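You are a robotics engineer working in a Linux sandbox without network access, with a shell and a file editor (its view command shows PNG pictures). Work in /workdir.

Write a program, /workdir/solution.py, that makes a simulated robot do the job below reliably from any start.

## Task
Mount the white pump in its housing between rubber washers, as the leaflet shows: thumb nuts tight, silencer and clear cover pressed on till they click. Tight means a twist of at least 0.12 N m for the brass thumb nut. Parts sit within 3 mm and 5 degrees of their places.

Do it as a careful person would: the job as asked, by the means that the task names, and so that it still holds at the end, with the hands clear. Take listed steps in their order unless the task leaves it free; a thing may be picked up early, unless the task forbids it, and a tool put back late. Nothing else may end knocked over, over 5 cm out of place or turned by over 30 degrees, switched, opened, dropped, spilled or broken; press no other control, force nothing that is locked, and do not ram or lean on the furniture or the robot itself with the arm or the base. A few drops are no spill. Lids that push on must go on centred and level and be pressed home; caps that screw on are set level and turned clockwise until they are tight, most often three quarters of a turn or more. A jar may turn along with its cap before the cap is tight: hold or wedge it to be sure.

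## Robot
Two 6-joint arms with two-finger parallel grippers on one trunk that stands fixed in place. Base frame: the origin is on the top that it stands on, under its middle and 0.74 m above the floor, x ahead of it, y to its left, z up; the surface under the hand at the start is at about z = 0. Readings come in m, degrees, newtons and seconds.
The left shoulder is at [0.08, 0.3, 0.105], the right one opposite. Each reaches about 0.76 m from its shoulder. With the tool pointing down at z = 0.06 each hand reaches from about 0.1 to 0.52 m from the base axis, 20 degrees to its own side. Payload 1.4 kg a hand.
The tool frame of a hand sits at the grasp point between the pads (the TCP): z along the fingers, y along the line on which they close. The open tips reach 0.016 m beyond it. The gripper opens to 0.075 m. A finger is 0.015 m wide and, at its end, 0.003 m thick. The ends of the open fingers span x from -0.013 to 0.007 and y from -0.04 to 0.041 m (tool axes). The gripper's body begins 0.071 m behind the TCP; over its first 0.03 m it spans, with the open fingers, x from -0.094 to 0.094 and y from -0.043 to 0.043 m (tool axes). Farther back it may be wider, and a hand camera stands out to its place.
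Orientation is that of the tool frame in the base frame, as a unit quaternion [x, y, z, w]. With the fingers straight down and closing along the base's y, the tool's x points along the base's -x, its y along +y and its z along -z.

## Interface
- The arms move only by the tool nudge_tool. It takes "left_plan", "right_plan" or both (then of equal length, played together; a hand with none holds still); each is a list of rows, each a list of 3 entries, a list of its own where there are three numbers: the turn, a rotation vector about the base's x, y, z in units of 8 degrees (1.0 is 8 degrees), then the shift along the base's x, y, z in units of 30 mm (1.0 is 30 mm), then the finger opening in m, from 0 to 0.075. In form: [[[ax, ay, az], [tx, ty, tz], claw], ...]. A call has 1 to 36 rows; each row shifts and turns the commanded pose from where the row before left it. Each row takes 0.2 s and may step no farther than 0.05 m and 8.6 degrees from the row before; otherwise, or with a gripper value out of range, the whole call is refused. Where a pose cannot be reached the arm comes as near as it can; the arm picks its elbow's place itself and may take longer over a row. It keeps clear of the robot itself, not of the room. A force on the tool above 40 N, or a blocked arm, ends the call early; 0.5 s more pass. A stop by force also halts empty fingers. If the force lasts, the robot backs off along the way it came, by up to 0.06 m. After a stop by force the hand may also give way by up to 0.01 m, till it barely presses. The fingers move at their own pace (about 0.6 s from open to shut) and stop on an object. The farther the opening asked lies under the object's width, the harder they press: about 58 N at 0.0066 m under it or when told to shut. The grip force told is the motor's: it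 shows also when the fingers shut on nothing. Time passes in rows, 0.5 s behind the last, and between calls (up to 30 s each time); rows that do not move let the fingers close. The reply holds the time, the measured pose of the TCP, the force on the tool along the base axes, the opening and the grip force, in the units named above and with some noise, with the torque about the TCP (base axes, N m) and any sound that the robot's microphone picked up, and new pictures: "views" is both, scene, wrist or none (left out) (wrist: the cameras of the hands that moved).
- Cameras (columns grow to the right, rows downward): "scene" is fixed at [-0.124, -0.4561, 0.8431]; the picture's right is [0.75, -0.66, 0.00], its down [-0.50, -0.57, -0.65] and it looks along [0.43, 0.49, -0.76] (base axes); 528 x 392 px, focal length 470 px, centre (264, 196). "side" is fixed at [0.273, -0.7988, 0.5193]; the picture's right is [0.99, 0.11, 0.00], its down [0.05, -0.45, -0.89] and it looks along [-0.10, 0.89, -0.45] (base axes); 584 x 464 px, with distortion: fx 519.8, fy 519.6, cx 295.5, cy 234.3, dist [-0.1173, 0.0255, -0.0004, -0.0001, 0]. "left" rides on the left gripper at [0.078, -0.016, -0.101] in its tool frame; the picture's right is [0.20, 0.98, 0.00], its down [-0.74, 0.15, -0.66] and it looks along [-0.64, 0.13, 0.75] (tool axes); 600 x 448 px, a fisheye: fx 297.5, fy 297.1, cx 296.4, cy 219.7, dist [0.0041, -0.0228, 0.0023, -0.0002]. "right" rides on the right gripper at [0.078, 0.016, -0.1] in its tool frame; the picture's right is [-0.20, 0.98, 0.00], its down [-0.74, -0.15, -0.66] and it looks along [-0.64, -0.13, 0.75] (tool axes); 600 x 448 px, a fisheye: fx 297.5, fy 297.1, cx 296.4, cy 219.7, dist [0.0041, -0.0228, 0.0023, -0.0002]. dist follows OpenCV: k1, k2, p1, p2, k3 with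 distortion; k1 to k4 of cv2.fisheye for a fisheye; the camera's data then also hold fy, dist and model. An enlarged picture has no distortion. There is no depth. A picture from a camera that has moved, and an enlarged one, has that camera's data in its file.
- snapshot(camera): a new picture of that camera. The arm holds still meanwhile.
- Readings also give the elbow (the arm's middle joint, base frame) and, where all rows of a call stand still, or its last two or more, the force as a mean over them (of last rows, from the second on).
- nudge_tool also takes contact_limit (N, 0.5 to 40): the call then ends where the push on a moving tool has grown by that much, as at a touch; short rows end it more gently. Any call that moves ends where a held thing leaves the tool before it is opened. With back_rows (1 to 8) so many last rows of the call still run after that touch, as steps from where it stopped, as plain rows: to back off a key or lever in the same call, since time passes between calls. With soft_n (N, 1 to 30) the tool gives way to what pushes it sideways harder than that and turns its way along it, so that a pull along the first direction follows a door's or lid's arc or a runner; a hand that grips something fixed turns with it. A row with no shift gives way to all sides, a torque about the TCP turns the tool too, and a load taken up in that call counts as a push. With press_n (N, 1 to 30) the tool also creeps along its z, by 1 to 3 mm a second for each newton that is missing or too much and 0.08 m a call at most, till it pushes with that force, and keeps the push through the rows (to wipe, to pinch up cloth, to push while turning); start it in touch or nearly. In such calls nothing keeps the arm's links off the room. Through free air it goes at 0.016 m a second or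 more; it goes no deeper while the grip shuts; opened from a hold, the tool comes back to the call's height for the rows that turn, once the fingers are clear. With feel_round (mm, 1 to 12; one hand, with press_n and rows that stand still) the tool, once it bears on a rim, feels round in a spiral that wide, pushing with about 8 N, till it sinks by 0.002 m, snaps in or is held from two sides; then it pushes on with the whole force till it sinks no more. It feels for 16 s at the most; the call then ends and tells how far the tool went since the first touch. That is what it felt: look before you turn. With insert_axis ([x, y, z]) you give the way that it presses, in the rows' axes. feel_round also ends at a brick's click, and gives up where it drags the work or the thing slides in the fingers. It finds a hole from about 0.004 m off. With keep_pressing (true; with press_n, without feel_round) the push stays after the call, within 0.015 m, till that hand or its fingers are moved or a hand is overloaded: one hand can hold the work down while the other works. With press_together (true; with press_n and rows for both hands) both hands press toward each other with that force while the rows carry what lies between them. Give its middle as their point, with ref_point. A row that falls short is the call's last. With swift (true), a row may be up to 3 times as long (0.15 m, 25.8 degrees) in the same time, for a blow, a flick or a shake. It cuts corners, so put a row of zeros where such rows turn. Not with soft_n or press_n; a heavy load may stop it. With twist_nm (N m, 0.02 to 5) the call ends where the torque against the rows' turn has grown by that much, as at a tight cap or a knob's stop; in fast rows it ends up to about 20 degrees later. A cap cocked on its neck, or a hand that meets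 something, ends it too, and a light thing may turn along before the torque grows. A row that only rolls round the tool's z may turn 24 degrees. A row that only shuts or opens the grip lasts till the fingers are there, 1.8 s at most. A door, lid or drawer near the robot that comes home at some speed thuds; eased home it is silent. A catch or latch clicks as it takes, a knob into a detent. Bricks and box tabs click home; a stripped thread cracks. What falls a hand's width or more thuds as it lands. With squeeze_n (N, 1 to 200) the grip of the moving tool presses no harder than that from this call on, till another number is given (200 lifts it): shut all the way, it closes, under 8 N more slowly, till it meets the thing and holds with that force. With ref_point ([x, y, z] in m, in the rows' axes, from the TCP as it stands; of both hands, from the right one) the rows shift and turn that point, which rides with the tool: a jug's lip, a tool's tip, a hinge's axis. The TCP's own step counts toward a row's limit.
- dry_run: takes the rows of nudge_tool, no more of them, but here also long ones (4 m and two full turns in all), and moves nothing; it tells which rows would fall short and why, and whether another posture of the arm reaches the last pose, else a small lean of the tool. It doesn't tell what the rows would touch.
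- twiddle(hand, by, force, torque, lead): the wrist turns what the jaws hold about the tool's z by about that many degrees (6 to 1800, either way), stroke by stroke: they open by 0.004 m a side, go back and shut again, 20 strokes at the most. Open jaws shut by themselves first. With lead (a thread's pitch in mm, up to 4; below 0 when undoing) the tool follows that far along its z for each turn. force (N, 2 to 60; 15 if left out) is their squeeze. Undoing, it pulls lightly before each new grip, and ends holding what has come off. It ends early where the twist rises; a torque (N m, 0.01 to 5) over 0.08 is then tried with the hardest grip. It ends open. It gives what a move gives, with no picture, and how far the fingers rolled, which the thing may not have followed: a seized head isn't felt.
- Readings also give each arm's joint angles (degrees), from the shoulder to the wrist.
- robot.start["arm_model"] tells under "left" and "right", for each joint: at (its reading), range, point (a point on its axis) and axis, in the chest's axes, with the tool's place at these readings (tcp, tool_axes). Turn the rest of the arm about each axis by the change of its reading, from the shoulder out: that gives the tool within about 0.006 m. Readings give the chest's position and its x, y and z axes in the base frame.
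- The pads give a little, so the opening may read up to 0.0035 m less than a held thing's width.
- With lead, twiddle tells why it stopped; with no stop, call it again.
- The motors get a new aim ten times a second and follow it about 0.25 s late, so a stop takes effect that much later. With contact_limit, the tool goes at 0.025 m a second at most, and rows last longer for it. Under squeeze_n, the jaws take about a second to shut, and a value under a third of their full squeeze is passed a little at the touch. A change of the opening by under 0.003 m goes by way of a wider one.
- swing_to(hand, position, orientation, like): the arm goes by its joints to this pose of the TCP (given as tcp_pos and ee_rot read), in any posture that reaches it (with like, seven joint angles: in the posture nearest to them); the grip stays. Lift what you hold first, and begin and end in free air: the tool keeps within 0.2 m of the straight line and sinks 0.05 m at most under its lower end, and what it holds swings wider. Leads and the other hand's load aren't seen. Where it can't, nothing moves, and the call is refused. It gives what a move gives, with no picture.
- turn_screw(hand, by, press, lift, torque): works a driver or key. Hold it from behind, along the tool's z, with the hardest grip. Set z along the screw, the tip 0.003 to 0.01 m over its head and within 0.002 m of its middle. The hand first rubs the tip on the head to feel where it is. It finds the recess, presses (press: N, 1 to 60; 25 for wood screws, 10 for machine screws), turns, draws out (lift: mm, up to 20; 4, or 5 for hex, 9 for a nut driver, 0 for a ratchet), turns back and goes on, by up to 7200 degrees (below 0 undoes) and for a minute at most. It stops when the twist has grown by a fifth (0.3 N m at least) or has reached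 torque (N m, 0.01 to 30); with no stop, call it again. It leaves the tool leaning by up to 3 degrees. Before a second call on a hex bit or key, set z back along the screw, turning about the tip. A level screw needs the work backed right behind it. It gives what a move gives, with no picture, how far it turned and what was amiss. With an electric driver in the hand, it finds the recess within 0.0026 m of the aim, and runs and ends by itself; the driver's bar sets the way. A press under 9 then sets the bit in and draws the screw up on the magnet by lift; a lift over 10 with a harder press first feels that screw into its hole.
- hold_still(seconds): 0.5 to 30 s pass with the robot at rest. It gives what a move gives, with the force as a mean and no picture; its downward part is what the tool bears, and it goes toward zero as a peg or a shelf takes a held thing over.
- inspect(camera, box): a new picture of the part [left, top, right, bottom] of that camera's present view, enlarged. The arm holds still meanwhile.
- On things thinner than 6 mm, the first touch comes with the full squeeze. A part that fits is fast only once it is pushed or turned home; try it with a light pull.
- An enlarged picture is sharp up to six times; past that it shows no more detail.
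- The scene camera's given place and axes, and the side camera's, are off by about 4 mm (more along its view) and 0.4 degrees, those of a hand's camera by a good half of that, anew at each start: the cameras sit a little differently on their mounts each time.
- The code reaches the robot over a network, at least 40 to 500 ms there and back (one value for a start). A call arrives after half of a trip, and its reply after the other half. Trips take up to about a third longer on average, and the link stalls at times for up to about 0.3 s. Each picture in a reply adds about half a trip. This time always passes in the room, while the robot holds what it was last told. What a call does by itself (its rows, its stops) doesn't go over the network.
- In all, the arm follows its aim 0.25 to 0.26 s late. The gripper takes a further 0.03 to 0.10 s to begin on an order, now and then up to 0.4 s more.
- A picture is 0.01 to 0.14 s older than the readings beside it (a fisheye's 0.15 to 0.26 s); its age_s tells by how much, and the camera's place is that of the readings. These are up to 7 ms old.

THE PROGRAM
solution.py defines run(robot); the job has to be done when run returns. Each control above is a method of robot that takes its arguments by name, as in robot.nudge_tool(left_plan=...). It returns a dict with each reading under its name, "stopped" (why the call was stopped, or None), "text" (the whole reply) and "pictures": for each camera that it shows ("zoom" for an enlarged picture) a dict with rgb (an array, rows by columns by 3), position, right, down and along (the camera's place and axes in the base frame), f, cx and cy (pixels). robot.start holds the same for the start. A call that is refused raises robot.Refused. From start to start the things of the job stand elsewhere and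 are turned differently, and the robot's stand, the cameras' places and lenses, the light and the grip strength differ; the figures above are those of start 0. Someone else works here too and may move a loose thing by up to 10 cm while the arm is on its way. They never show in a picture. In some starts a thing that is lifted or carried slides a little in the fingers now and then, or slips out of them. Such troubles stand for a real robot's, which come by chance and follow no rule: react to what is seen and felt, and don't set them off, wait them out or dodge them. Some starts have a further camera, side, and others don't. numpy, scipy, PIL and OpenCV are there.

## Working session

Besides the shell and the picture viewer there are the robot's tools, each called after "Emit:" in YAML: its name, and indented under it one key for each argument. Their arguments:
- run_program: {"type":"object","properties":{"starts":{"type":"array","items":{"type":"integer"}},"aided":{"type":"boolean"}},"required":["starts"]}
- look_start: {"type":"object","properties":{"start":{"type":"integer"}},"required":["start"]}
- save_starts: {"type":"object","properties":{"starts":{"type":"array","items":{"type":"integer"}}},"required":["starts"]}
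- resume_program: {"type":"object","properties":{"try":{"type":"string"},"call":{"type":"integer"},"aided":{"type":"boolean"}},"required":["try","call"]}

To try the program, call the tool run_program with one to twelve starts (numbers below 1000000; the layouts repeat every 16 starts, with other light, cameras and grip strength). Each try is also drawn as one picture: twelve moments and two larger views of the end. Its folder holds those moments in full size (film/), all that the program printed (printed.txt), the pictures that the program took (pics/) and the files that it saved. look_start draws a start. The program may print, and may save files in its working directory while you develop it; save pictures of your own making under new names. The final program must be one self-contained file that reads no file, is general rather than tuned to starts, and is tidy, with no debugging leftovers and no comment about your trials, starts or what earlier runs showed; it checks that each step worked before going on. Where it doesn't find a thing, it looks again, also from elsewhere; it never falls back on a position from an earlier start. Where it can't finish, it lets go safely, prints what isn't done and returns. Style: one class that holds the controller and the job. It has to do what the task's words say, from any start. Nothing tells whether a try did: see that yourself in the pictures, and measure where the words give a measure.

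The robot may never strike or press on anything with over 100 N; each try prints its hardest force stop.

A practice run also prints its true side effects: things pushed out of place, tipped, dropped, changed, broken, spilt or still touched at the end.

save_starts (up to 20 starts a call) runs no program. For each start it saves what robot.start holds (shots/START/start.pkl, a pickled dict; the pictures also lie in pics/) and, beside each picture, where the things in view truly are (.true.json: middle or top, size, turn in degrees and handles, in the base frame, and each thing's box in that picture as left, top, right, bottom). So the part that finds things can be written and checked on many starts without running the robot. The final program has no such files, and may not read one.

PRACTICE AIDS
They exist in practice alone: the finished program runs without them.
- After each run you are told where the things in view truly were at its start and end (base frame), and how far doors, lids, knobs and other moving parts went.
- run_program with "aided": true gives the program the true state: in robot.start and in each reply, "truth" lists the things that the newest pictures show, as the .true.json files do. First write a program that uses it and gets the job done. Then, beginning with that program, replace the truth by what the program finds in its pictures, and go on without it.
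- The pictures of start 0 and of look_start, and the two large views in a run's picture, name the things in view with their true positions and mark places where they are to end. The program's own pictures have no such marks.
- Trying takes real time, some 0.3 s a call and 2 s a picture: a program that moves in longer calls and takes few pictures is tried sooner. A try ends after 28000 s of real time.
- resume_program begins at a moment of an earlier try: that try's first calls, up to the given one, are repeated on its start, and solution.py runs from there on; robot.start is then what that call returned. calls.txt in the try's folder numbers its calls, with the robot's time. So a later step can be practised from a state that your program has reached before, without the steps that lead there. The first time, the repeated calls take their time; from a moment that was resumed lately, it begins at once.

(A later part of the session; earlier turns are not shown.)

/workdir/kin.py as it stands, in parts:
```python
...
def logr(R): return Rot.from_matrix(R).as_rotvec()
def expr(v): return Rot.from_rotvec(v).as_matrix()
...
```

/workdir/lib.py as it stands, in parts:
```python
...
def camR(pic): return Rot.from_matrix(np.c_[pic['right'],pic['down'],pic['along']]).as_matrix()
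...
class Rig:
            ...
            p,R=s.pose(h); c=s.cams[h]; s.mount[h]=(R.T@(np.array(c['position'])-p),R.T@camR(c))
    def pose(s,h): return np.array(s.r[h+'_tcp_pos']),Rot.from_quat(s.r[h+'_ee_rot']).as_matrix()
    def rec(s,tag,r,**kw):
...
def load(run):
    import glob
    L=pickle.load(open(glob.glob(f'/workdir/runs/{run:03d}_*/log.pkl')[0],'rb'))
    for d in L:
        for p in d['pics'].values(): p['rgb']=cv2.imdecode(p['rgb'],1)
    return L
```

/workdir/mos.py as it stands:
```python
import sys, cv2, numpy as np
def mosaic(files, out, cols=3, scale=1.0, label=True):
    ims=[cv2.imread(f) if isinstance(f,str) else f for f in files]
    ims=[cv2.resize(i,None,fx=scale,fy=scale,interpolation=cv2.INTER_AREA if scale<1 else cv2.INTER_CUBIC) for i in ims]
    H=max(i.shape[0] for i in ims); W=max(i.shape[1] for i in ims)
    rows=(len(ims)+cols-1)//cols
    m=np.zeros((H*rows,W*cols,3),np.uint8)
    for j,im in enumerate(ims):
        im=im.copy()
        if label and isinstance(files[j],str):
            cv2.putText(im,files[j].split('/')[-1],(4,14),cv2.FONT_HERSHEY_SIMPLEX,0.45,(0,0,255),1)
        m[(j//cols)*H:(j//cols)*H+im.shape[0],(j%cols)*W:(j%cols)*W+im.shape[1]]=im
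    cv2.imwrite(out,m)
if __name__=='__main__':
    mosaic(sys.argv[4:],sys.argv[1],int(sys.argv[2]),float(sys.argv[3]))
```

View /workdir/tmp/m.png

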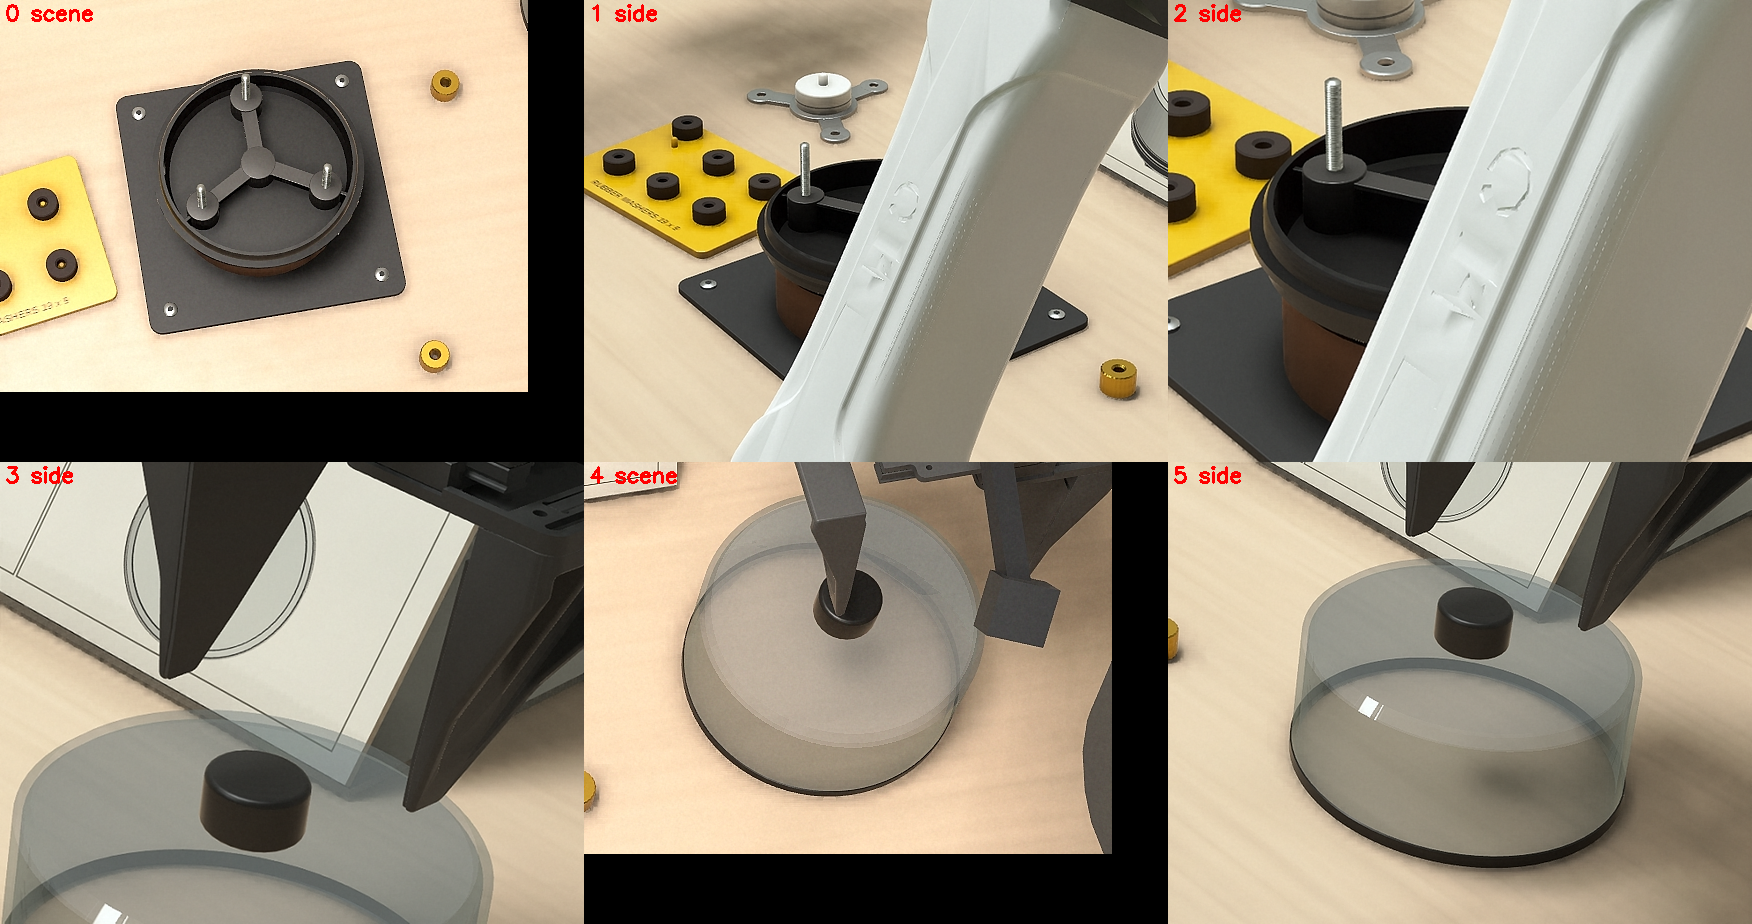

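View /workdir/tmp/m2.png

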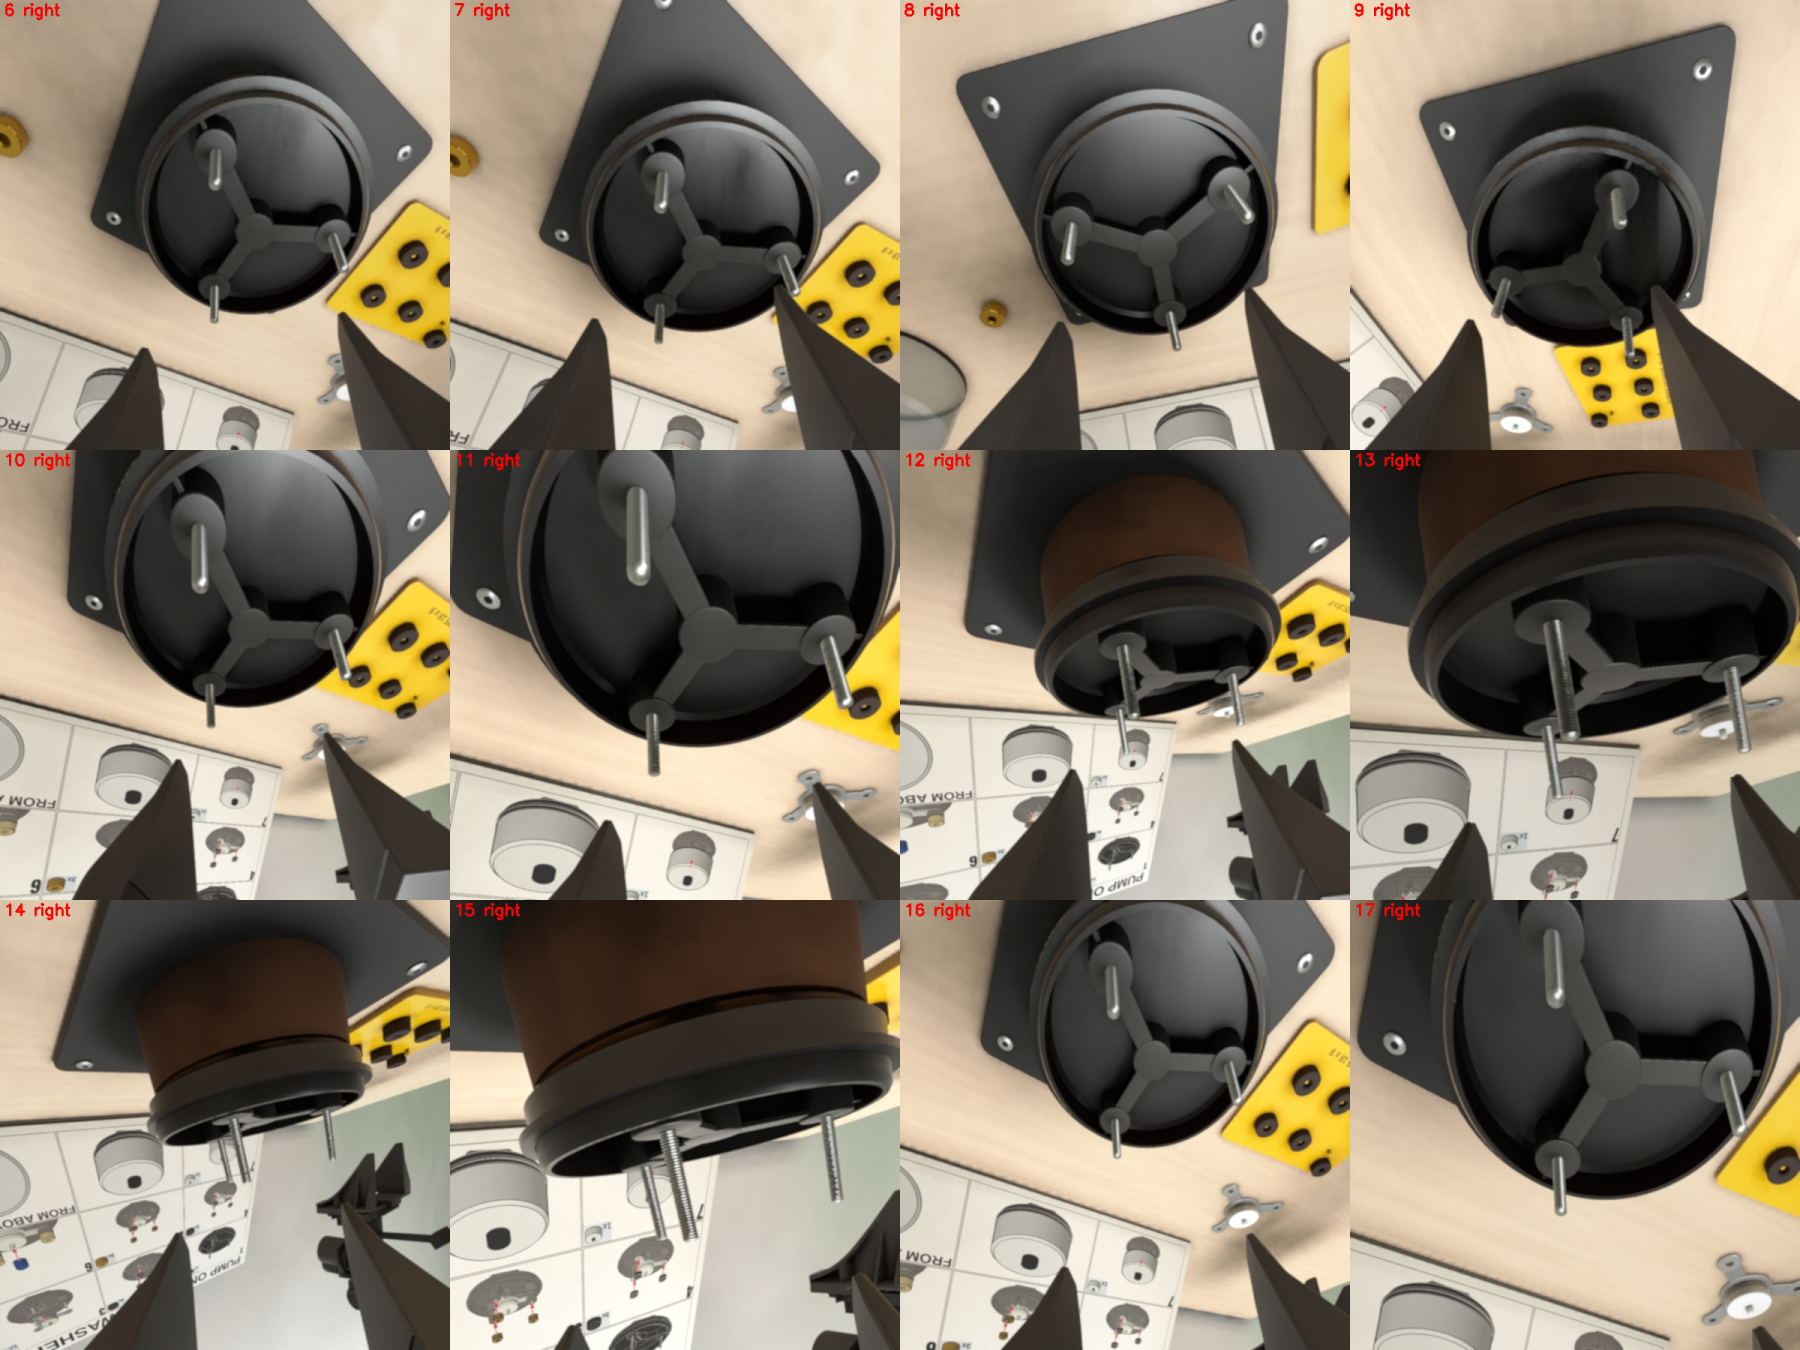

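```bash
cd /workdir; python3 - <<'EOF'
from lib import *
from scipy.optimize import least_squares
L=load(6); Z=[d for d in L if 'zoom' in d['pics']]
def back(p,u,z):
    d=camR(p)@np.array([(u[0]-p['cx'])/p['f'],(u[1]-p['cy'])/p['f'],1]); return p['position']+d*(z-p['position'][2])/d[2]
p=Z[0]['pics']['zoom']
for n,u,z in [('s',(138.5,113),.005),('s',(342,80.5),.005),('s',(170,309),.005),('s',(381,273.5),.005),('c',(258,162),.056),('b',(246,96),.056),('b',(202,204),.056),('b',(325,184),.056),('t',(245,76),.087),('t',(201,187),.087),('t',(327,166),.087),('e',(132,215),.004),('e',(384,170),.004),('e',(280,314),.004),('e',(300,69),.004),('rim',(154,168),.047),('rim',(364,175),.047)]:
    print(n,np.round((back(p,u,z)-[0.32,-0.02,0])*1000,1))
for j in (13,15,11,7):
    cv2.imwrite(f'tmp/z{j}.png',cv2.resize((255*(Z[j]['pics']['zoom']['rgb'][:,:,::-1]/255.)**0.6).astype(np.uint8),None,fx=1.5,fy=1.5,interpolation=cv2.INTER_CUBIC))
EOF
python3 mos.py tmp/m.png 2 1 tmp/z13.png tmp/z15.png tmp/z11.png tmp/z7.png
```

```text
s [77.8 68.   5. ]
s [ 78.  -64.1   5. ]
s [-54.3  68.    5. ]
s [-53.8 -63.7   5. ]
c [12.1  1.8 56. ]
b [55.8  1.7 56. ]
b [-8.7 39.1 56. ]
b [ -8.6 -35.2  56. ]
t [55.2  2.2 87. ]
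t [-9.6 38.9 87. ]
t [ -9.2 -35.2  87. ]
e [10.5 82.1  4. ]
e [ 13.4 -78.9   4. ]
e [-68.6   2.1   4. ]
e [ 91. -39.   4.]
rim [22.4 63.8 47. ]
rim [ -3.6 -60.3  47. ]
```

View /workdir/tmp/m.png

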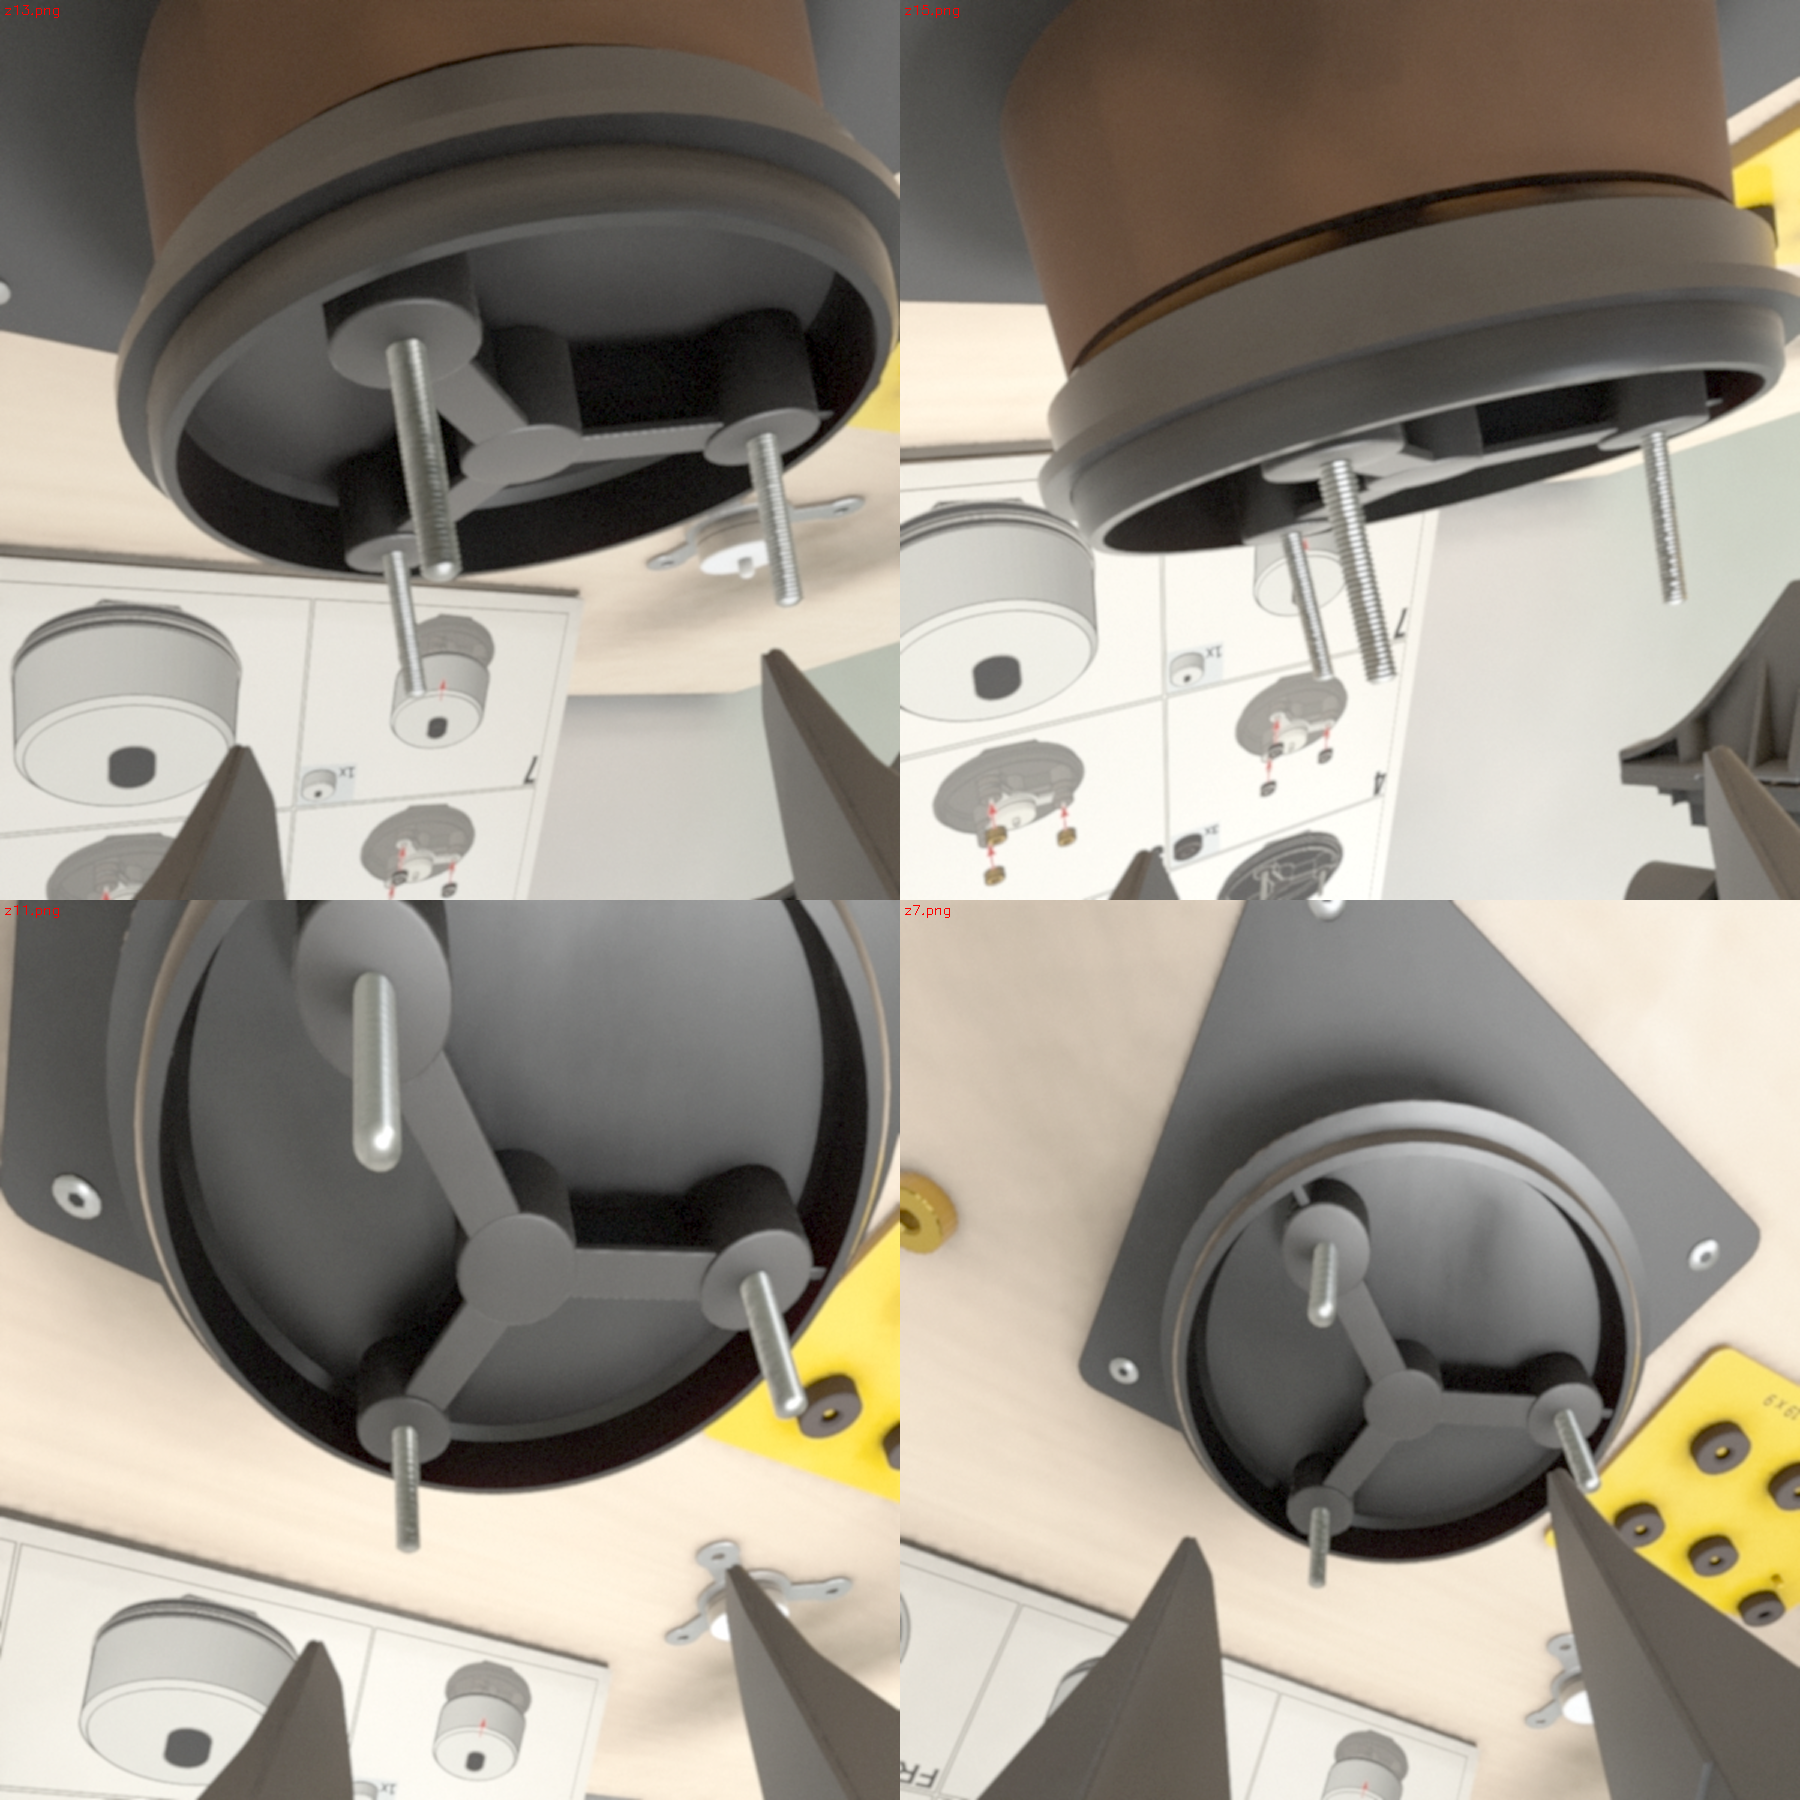

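```bash
cd /workdir; cat > fit0.py <<'EOF'
from lib import *
UP=np.array([0,0,1.])
def pack(X,T,M,pol,w=1.0):
    n=len(X); return np.c_[X,np.broadcast_to(T,(n,3)),np.broadcast_to(M,(n,3)),np.broadcast_to(pol,n),np.broadcast_to(w,n)]
def ring(eye,c,r,z,n,pol=0,side=0,w=1.):
    a=(np.arange(n)+.5)*2*np.pi/n; N=np.c_[np.cos(a),np.sin(a),0*a]; X=np.array([c[0],c[1],z])+r*N
    S=pack(X,np.cross(UP,N),N,pol,w)
    if side: S[:,10]*=side*((eye-X)*N).sum(1)>0
    return S
def flanks(eye,c,r,z0,z1,n,pol=0,w=1.):
    d=eye[:2]-c[:2]; out=[]
    for s in(-1,1):
        a=np.arctan2(d[1],d[0])+s*np.arccos(min(1,r/np.linalg.norm(d))); N=np.array([np.cos(a),np.sin(a),0])
        out.append(pack(np.array([c[0],c[1],0])+r*N+np.linspace(z0,z1,n)[:,None]*UP,UP,N,pol,w))
    return np.vstack(out)
def hidden(eye,X,cyls):
    h=np.zeros(len(X),bool); D=eye-X
    for cx,cy,r,z0,z1 in cyls:
        t0=np.clip((z0-X[:,2])/D[:,2],0,1); t1=np.clip((z1-X[:,2])/D[:,2],0,1)
        o=X[:,:2]-[cx,cy]; t=np.clip(-(o*D[:,:2]).sum(1)/(D[:,:2]**2).sum(1),t0,t1)
        h|=(t1>t0+1e-4)&(np.linalg.norm(o+t[:,None]*D[:,:2],axis=1)<r)
    return h
G0=dict(half=.080,pz=.004,sc=.066,sr=.0048,sz=.005,R=.043,top=.089,rs=.0025,boss=.056,br=.0095,fr=.064,fz=.046,wo=.058,wi=.056,wz=.054,hub=.009)
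def housing(eye,g=G0):
    out=[]; studs=[g['R']*np.array([np.cos(a),np.sin(a)]) for a in np.radians([0,120,240])]; O=np.zeros(2)
    body=[(0,0,.066,.036,.047),(0,0,.06,.04,.056),(0,0,.055,0,.04)]; sc=[(*s,.0035,.056,.09) for s in studs]
    low=[]
    for a in np.radians([0,90,180,270]):
        N=np.array([np.cos(a),np.sin(a),0]); T=np.cross(UP,N)
        low.append(pack(N*g['half']+np.linspace(-.07,.07,30)[:,None]*T+UP*(0 if eye@N>g['half'] else g['pz']),T,N,1))
        low.append(ring(eye,(N+T)*g['sc'],g['sr'],g['sz'],10,-1))
    low=np.vstack(low); low[:,10]*=~hidden(eye,low[:,:3],body+sc); out.append(low)
    mid=[ring(eye,O,g['wi'],g['wz'],60,1,-1),ring(eye,O,g['wo'],g['wz'],60,0,-1),ring(eye,O,g['hub'],g['boss'],16,0,1)]
    mid+=[ring(eye,s,g['br'],g['boss'],20,-1) for s in studs]
    f=ring(eye,O,g['fr'],g['fz'],80,0); f[:,10]*=~hidden(eye,f[:,:3],[(0,0,.06,.047,.055)]); mid.append(f)
    mid=np.vstack(mid); mid[:,10]*=~hidden(eye,mid[:,:3],sc); out.append(mid)
    for s in studs:
        out+=[flanks(eye,s,g['rs'],.06,.086,10),ring(eye,s,.0018,g['top'],10,0,-1)]
    return np.vstack(out)
def pin(p,X,R,t):
    d=(X-t)@R; return d[:,:2]/d[:,2:]*p['f']+[p['cx']-.5,p['cy']-.5]
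def prep(p):
    g=cv2.GaussianBlur(np.sqrt(p['rgb'].astype(np.float32).mean(2)+4),(0,0),0.8)
    p['gx']=cv2.Sobel(g,-1,1,0)/8; p['gy']=cv2.Sobel(g,-1,0,1)/8
def normals(p,S,R,t):
    u=pin(p,S[:,:3],R,t); T=pin(p,S[:,:3]+1e-4*S[:,3:6],R,t)-u; M=pin(p,S[:,:3]+1e-4*S[:,6:9],R,t)-u
    T/=np.linalg.norm(T,axis=1)[:,None]+1e-12; n=np.c_[-T[:,1],T[:,0]]; n*=np.sign((n*M).sum(1)+1e-12)[:,None]
    return u,n
def respond(p,U,n,pol):
    gx,gy=[cv2.remap(p[k],U[...,0].astype(np.float32),U[...,1].astype(np.float32),cv2.INTER_LINEAR) for k in('gx','gy')]
    a=gx*n[:,:1]+gy*n[:,1:]; b=np.abs(gx*n[:,1:]-gy*n[:,:1]); pol=pol[:,None]
    a=np.where(pol==0,np.abs(a),a*pol); return a,np.clip(a-2*b,0,None)
def cands(p,S,R,t,rng):
    u,n=normals(p,S,R,t); s=np.arange(-rng,rng+1.)
    a,q=respond(p,u[:,None]+s[None,:,None]*n[:,None],n,S[:,9])
    l,m,r=a[:,:-2],a[:,1:-1],a[:,2:]; pk=(m>l)&(m>=r)
    off=s[1:-1]+np.where(pk,0.5*(l-r)/np.minimum(l-2*m+r,-1e-9),0); q=q[:,1:-1]
    return u,n,off,pk*q**2/(q**2+0.15**2)*(q>0.04)*(1+q)*S[:,10:11]
def moved(R,t,x,piv): r=expr(x[3:]); return r@R,piv+r@(t-piv)+x[:3]
def refine(p,model,R,t,piv,sigs=(8,6,4,3,2,1.5,1,1),prior=(.005,.05)):
    P=np.diag(1/np.repeat(prior,3)**2); R0,t0=R,t; x=np.zeros(6)
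    for sg in sigs:
        S=model(t); S=S[(S[:,10]>0)&(((S[:,:3]-t)@R)[:,2]>.02)]
        u,n,off,q=cands(p,S,R,t,int(3*sg+2))
        J=np.stack([((pin(p,S[:,:3],*moved(R0,t0,x+1e-5*e,piv))-u)*n).sum(1)/1e-5 for e in np.eye(6)],1); dx=np.zeros(6)
        for _ in range(4):
            w=q*np.exp(-.5*((off-(J@dx)[:,None])/sg)**2); W=w.sum(1); y=(w*off).sum(1)/(W+1e-9); c=W/(W+.15)
            A=J.T@(J*c[:,None])/sg**2/4; dx=np.linalg.solve(A+P,J.T@(c*y)/sg**2/4-P@x)
        x=x+dx; R,t=moved(R0,t0,x,piv)
    H,Wd=p['gx'].shape; ins=(u>2).all(1)&(u<[Wd-3,H-3]).all(1)
    return R,t,c.sum()/max(ins.sum(),1),x
def draw(p,S,R,t,sc=1.5):
    im=cv2.resize((255*(p['rgb'][:,:,::-1]/255.)**0.6).astype(np.uint8),None,fx=sc,fy=sc,interpolation=cv2.INTER_CUBIC)
    S=S[(S[:,10]>0)&(((S[:,:3]-t)@R)[:,2]>.02)]
    for u in pin(p,S[:,:3],R,t): cv2.circle(im,tuple(np.round(((u+.5)*sc-.5)*16).astype(int)),16,(0,0,255),-1,cv2.LINE_AA,4)
    return im
EOF
cat > t1.py <<'EOF'
from fit0 import *; from mos import mosaic
L=load(6); Z=[d for d in L if 'zoom' in d['pics'] and d['cam'] in('left','right')]
H=np.array([.32,-.02,0]); rs=np.random.RandomState(0); ims=[]; res=[]
for d in Z:
    p=d['pics']['zoom']; prep(p); h=d['cam']; R0=camR(p); t0=p['position']-H; piv=np.array(d[h+'_tcp_pos'])-H
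    best=None
    for k in range(40):
        R,t=moved(R0,t0,rs.randn(6)*np.repeat([.004,.035],3),piv)
        o=refine(p,housing,R,t,piv,(16,12,8,6,4,3,2,1.5,1,1))
        if best is None or o[2]>best[2]: best=o
    R,t=best[:2]; r=R@R0.T; Rt=Rot.from_quat(d[h+'_ee_rot']).as_matrix()
    print(h,round(best[2],2),'dp',np.round((r@(piv-t0)+t-piv)*1000,1),'rot',np.round(np.degrees(logr(r)),2),'tool',np.round(np.degrees(Rt.T@logr(r)),2),d[h+'_joint angles'])
    ims.append(draw(p,housing(t),R,t,1)); res.append((R,t))
pickle.dump(res,open('tmp/poses6.pkl','wb'))
mosaic(ims[:12],'tmp/m.png',4,0.75)
EOF
time python3 t1.py
```

```text
right 0.65 dp [  5.2 -10.5 -10.4] rot [-3.3   1.45  0.06] tool [ 1.27  3.36 -0.36] [47.0, 21.1, 0.0, 71.0, 73.1, 90.1, 2.2]
right 0.64 dp [ 5.4 -9.9 -9.4] rot [-3.44  1.64  0.25] tool [ 1.21  3.59 -0.43] [46.8, 25.4, 0.0, 72.7, 72.0, 89.8, 1.8]
right 0.6 dp [ 2.  -9.4 -9.4] rot [-3.62  1.35  0.3 ] tool [ 3.57  1.39 -0.56] [42.3, 22.1, 0.0, 77.6, 70.4, 89.2, 42.6]
right 0.61 dp [  6.9 -10.4  -9.4] rot [-3.    2.07 -0.07] tool [-2.05  3.01 -0.01] [51.4, 23.0, 0.0, 76.7, 70.7, 90.6, -38.5]
right 0.59 dp [  5.   -8.7 -13.9] rot [-3.66  1.91  0.21] tool [ 0.98  3.94 -0.76] [46.7, 12.2, 0.0, 91.9, 45.7, 90.2, 1.6]
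right 0.57 dp [  5.   -7.9 -13.2] rot [-4.14  1.44  0.58] tool [ 1.37  3.96 -1.41] [46.7, 12.2, 0.0, 91.9, 45.7, 90.2, 1.6]
right 0.55 dp [  9.9  -5.1 -14.8] rot [-4.72  2.37  0.45] tool [ 0.8   5.04 -1.43] [47.0, -15.9, 0.0, 129.6, 15.9, 90.0, 2.4]
right 0.52 dp [  9.9  -5.4 -14.3] rot [-4.82  2.8   0.7 ] tool [ 0.47  5.42 -1.41] [47.0, -15.9, 0.0, 129.6, 15.9, 90.0, 2.4]
right 0.5 dp [ 12.1  -5.4 -18.5] rot [-2.03  2.19  0.  ] tool [0.04 2.98 0.24] [47.0, -39.0, 0.0, 156.0, -7.3, 89.2, 2.3]
right 0.4 dp [ 10.    1.4 -11.5] rot [-4.62  5.15 -4.11] tool [3.93 6.71 2.05] [47.0, -39.0, 0.0, 156.0, -7.3, 89.2, 2.3]
right 0.61 dp [  6.2  -8.7 -13.1] rot [-3.44  1.59  0.03] tool [ 1.13  3.56 -0.65] [47.1, 8.0, 0.0, 81.0, 60.9, 90.5, 2.0]
right 0.61 dp [  6.1  -7.2 -13.5] rot [-3.96  1.49  0.46] tool [ 1.29  3.86 -1.24] [47.1, 8.0, 0.0, 81.0, 60.9, 90.5, 2.0]
left 0.64 dp [ 3.3  7.9 -8.5] rot [1.31 4.56 3.74] tool [ 1.21  4.04 -4.33] [50.2, 28.9, 0.0, 59.2, 76.5, 89.8, 5.1]
left 0.64 dp [ 2.9  8.1 -8. ] rot [1.57 4.57 3.93] tool [ 1.42  4.26 -4.32] [50.1, 34.0, 0.0, 60.1, 76.4, 89.7, 5.2]
left 0.63 dp [ 4.   9.3 -3.5] rot [0.58 3.94 3.93] tool [-1.02  3.4  -4.32] [46.2, 29.5, 0.0, 67.3, 73.5, 89.3, 46.2]
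left 0.62 dp [ 0.3  9.2 -9.6] rot [1.67 4.88 4.24] tool [ 4.26  2.15 -4.67] [54.6, 31.0, 0.0, 64.5, 74.7, 90.4, -35.3]
left 0.6 dp [  1.9   7.7 -11.9] rot [1.04 5.37 2.49] tool [ 1.38  4.39 -3.88] [50.0, 19.2, 0.0, 83.2, 47.9, 90.0, 5.0]
left 0.58 dp [  1.4   8.1 -12.1] rot [0.31 4.74 2.23] tool [ 1.58  3.43 -3.64] [50.0, 19.2, 0.0, 83.2, 47.9, 90.0, 5.0]
left 0.58 dp [  1.5   6.2 -12.9] rot [0.81 4.72 0.88] tool [ 0.94  3.72 -3.  ] [50.0, -9.0, 0.0, 124.1, 14.7, 89.1, 5.8]
left 0.56 dp [  0.4   8.3 -14.4] rot [-0.31  4.67  1.02] tool [ 1.35  2.86 -3.6 ] [50.0, -9.0, 0.0, 124.1, 14.7, 89.1, 5.8]
left 0.48 dp [  1.6   3.7 -17.8] rot [-0.55  3.93  0.32] tool [ 0.61  2.07 -3.35] [50.6, -28.8, 0.0, 151.9, -13.4, 88.6, 6.8]
left 0.41 dp [  9.3  -7.  -11.7] rot [1.56 7.38 3.36] tool [-2.24  5.52 -5.72] [50.6, -28.8, 0.0, 151.9, -13.4, 88.6, 6.8]
left 0.64 dp [  0.5   5.8 -11.3] rot [1.12 4.3  2.17] tool [ 0.82  3.68 -3.2 ] [50.1, 15.1, 0.0, 72.5, 62.4, 89.6, 5.2]
left 0.55 dp [ -0.7   9.6 -11.3] rot [-0.5   3.39  2.54] tool [ 1.1   1.87 -3.68] [50.1, 15.1, 0.0, 72.5, 62.4, 89.6, 5.2]
real	0m42.762s
user	0m42.638s
sys	0m0.304s
```

View /workdir/tmp/m.png

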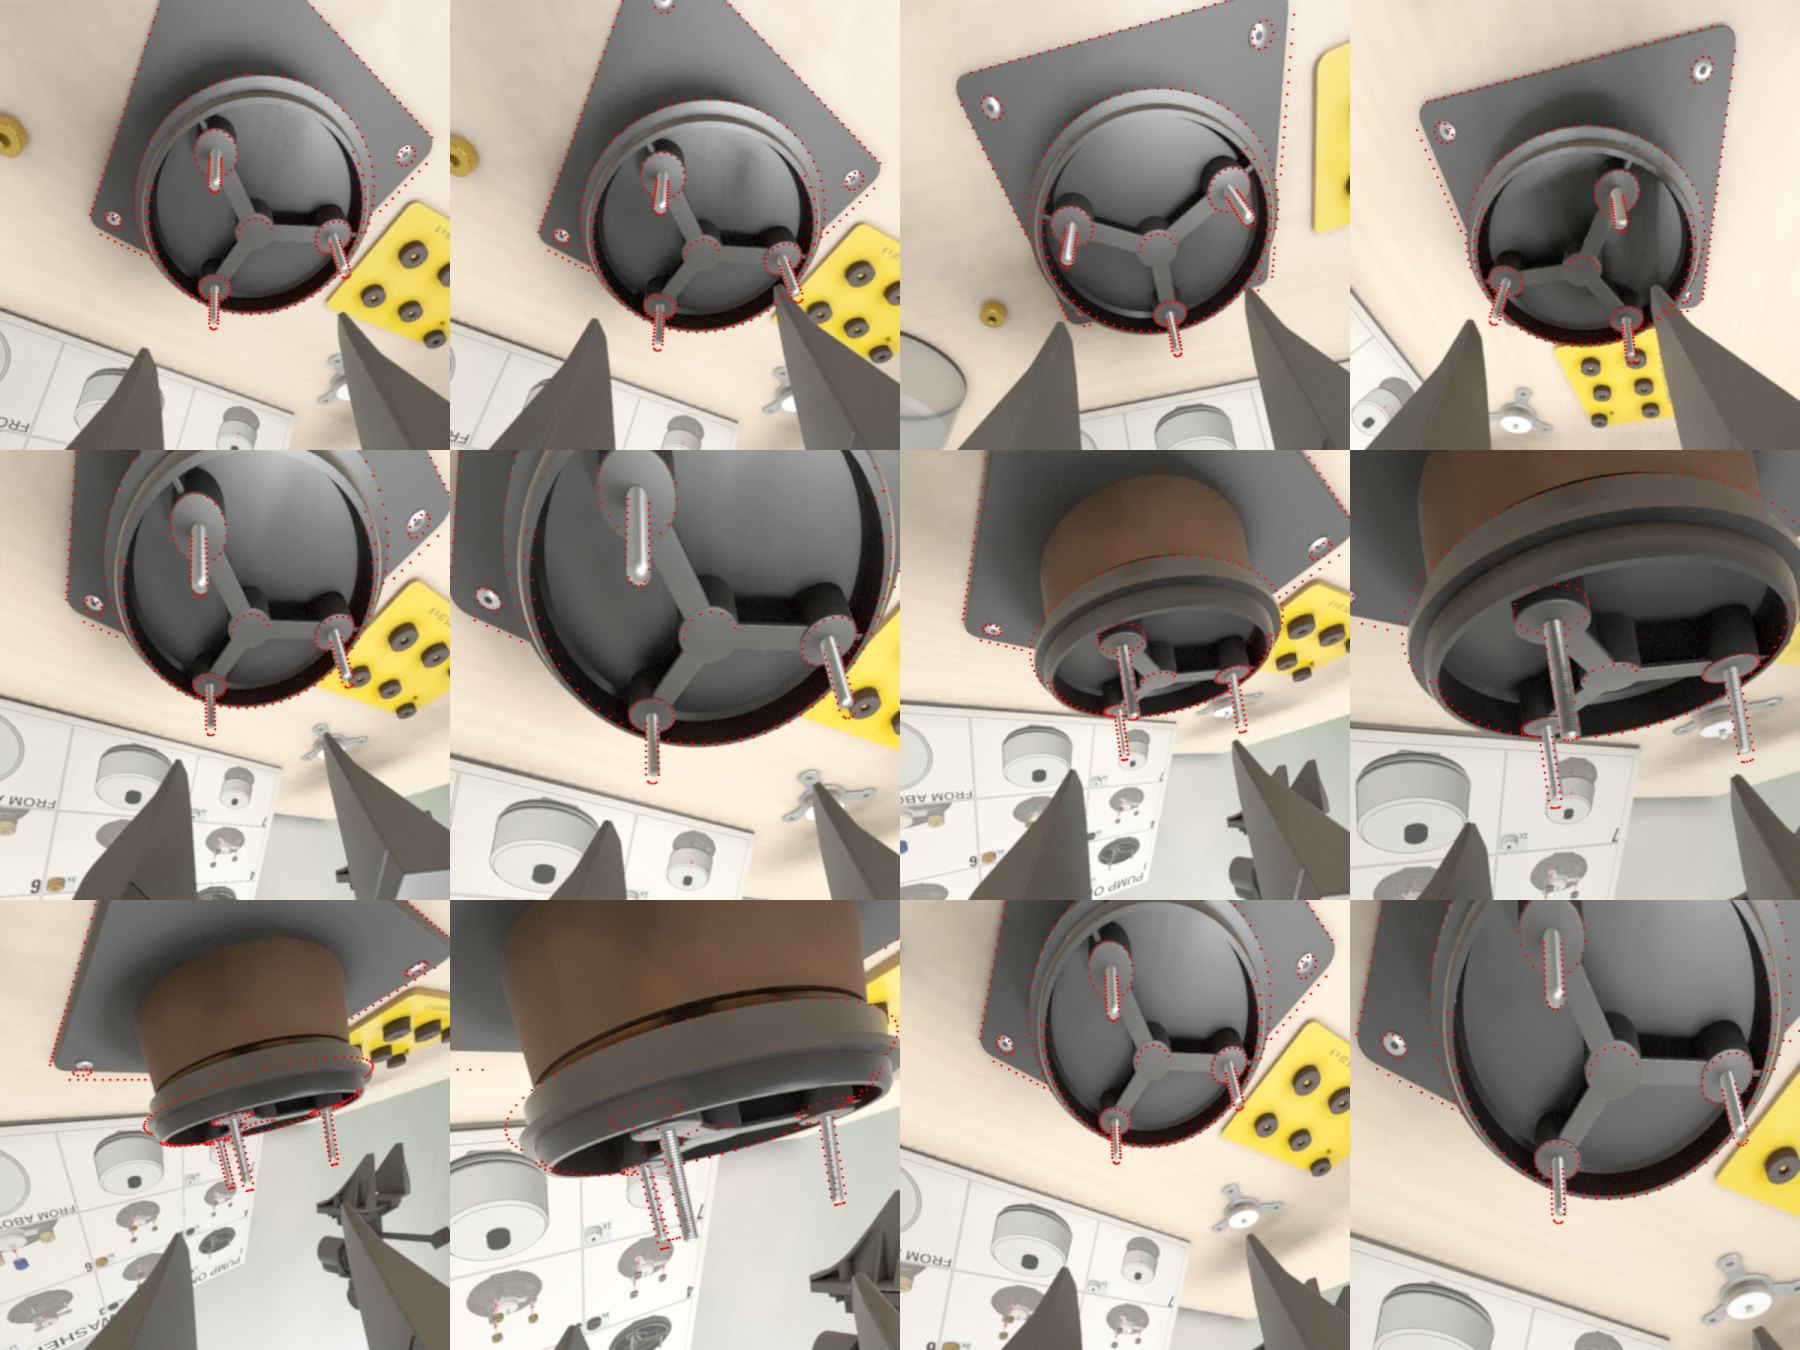

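```bash
cd /workdir; cat > ba.py <<'EOF'
from fit0 import *; from mos import mosaic
def bundle(P,poses,model,g,free,sigs,piv=np.array([0,0,.05]),gp=.003,fixpose=False):
    g=dict(g); g0=dict(g); nf=len(free); poses=list(poses)
    for sg in sigs:
        data=[]
        for p,(R,t) in zip(P,poses):
            S=model(t,g); ok=(S[:,10]>0)&(((S[:,:3]-t)@R)[:,2]>.02); S=S[ok]
            u,n,off,q=cands(p,S,R,t,int(3*sg+2))
            J=[((pin(p,S[:,:3],*moved(R,t,1e-5*e,piv))-u)*n).sum(1)/1e-5 for e in np.eye(6)]
            J+=[((pin(p,model(t,{**g,k:g[k]+1e-5})[ok,:3],R,t)-u)*n).sum(1)/1e-5 for k in free]
            data.append((np.stack(J,1),off,q))
        N=6*len(P)+nf; x=np.zeros(N)
        for _ in range(4):
            A=np.zeros((N,N)); b=np.zeros(N); sc=[]
            for i,(J,off,q) in enumerate(data):
                ix=np.r_[6*i:6*i+6,N-nf:N]
                w=q*np.exp(-.5*((off-(J@x[ix])[:,None])/sg)**2); W=w.sum(1); y=(w*off).sum(1)/(W+1e-9); c=W/(W+.15)
                A[np.ix_(ix,ix)]+=J.T@(J*c[:,None])/sg**2; b[ix]+=J.T@(c*y)/sg**2; sc.append(c.mean())
            A+=np.diag(np.r_[np.tile(1/np.repeat([.01,.1],3)**2*(1e12 if fixpose else 1),len(P)),np.ones(nf)/gp**2]); x=np.linalg.solve(A,b)
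        poses=[moved(R,t,x[6*i:6*i+6],piv) for i,(R,t) in enumerate(poses)]
        for k,v in zip(free,x[N-nf:]): g[k]+=v
    sd=np.sqrt(np.diag(np.linalg.inv(A)))[N-nf:]
    print(round(np.mean(sc),3),{k:f'{g[k]*1000:.2f}±{s*1000:.2f}' for k,s in zip(free,sd)})
    return g,poses
EOF
cat > t2.py <<'EOF'
from ba import *
L=load(6); Z=[d for d in L if 'zoom' in d['pics'] and d['cam'] in('left','right')]
poses=pickle.load(open('tmp/poses6.pkl','rb')); P=[d['pics']['zoom'] for d in Z]
for p in P: prep(p)
use=[i for i in range(24) if i not in(8,9,20,21)]
g=dict(G0,half=.078,sc=.0645,R=.042,fr=.0625,wo=.057,wi=.0545,sr=.004,top=.087)
free=[k for k in g if k not in('R',)]
g,ps=bundle([P[i] for i in use],[poses[i] for i in use],housing,g,free,(10,8,8,6,6,5,4,4,3,3,2,2,1.5,1.5,1,1,1))
for i,p in zip(use,ps): poses[i]=p
pickle.dump((g,poses),open('tmp/poses6b.pkl','wb'))
mosaic([draw(P[i],housing(poses[i][1],g),*poses[i],1.5) for i in (1,5,7,14)],'tmp/m.png',2,1)
EOF
time python3 t2.py
```

```text
0.666 {'half': '78.12±0.05', 'pz': '3.84±0.30', 'sc': '64.51±0.04', 'sr': '4.23±0.02', 'sz': '5.68±0.28', 'top': '87.03±0.28', 'rs': '0.00±0.01', 'boss': '57.61±0.28', 'br': '9.65±0.01', 'fr': '62.55±0.02', 'fz': '50.24±0.28', 'wo': '55.08±0.03', 'wi': '55.08±0.03', 'wz': '57.93±0.28', 'hub': '10.76±0.04'}
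real	0m15.435s
user	0m15.517s
sys	0m0.184s
```

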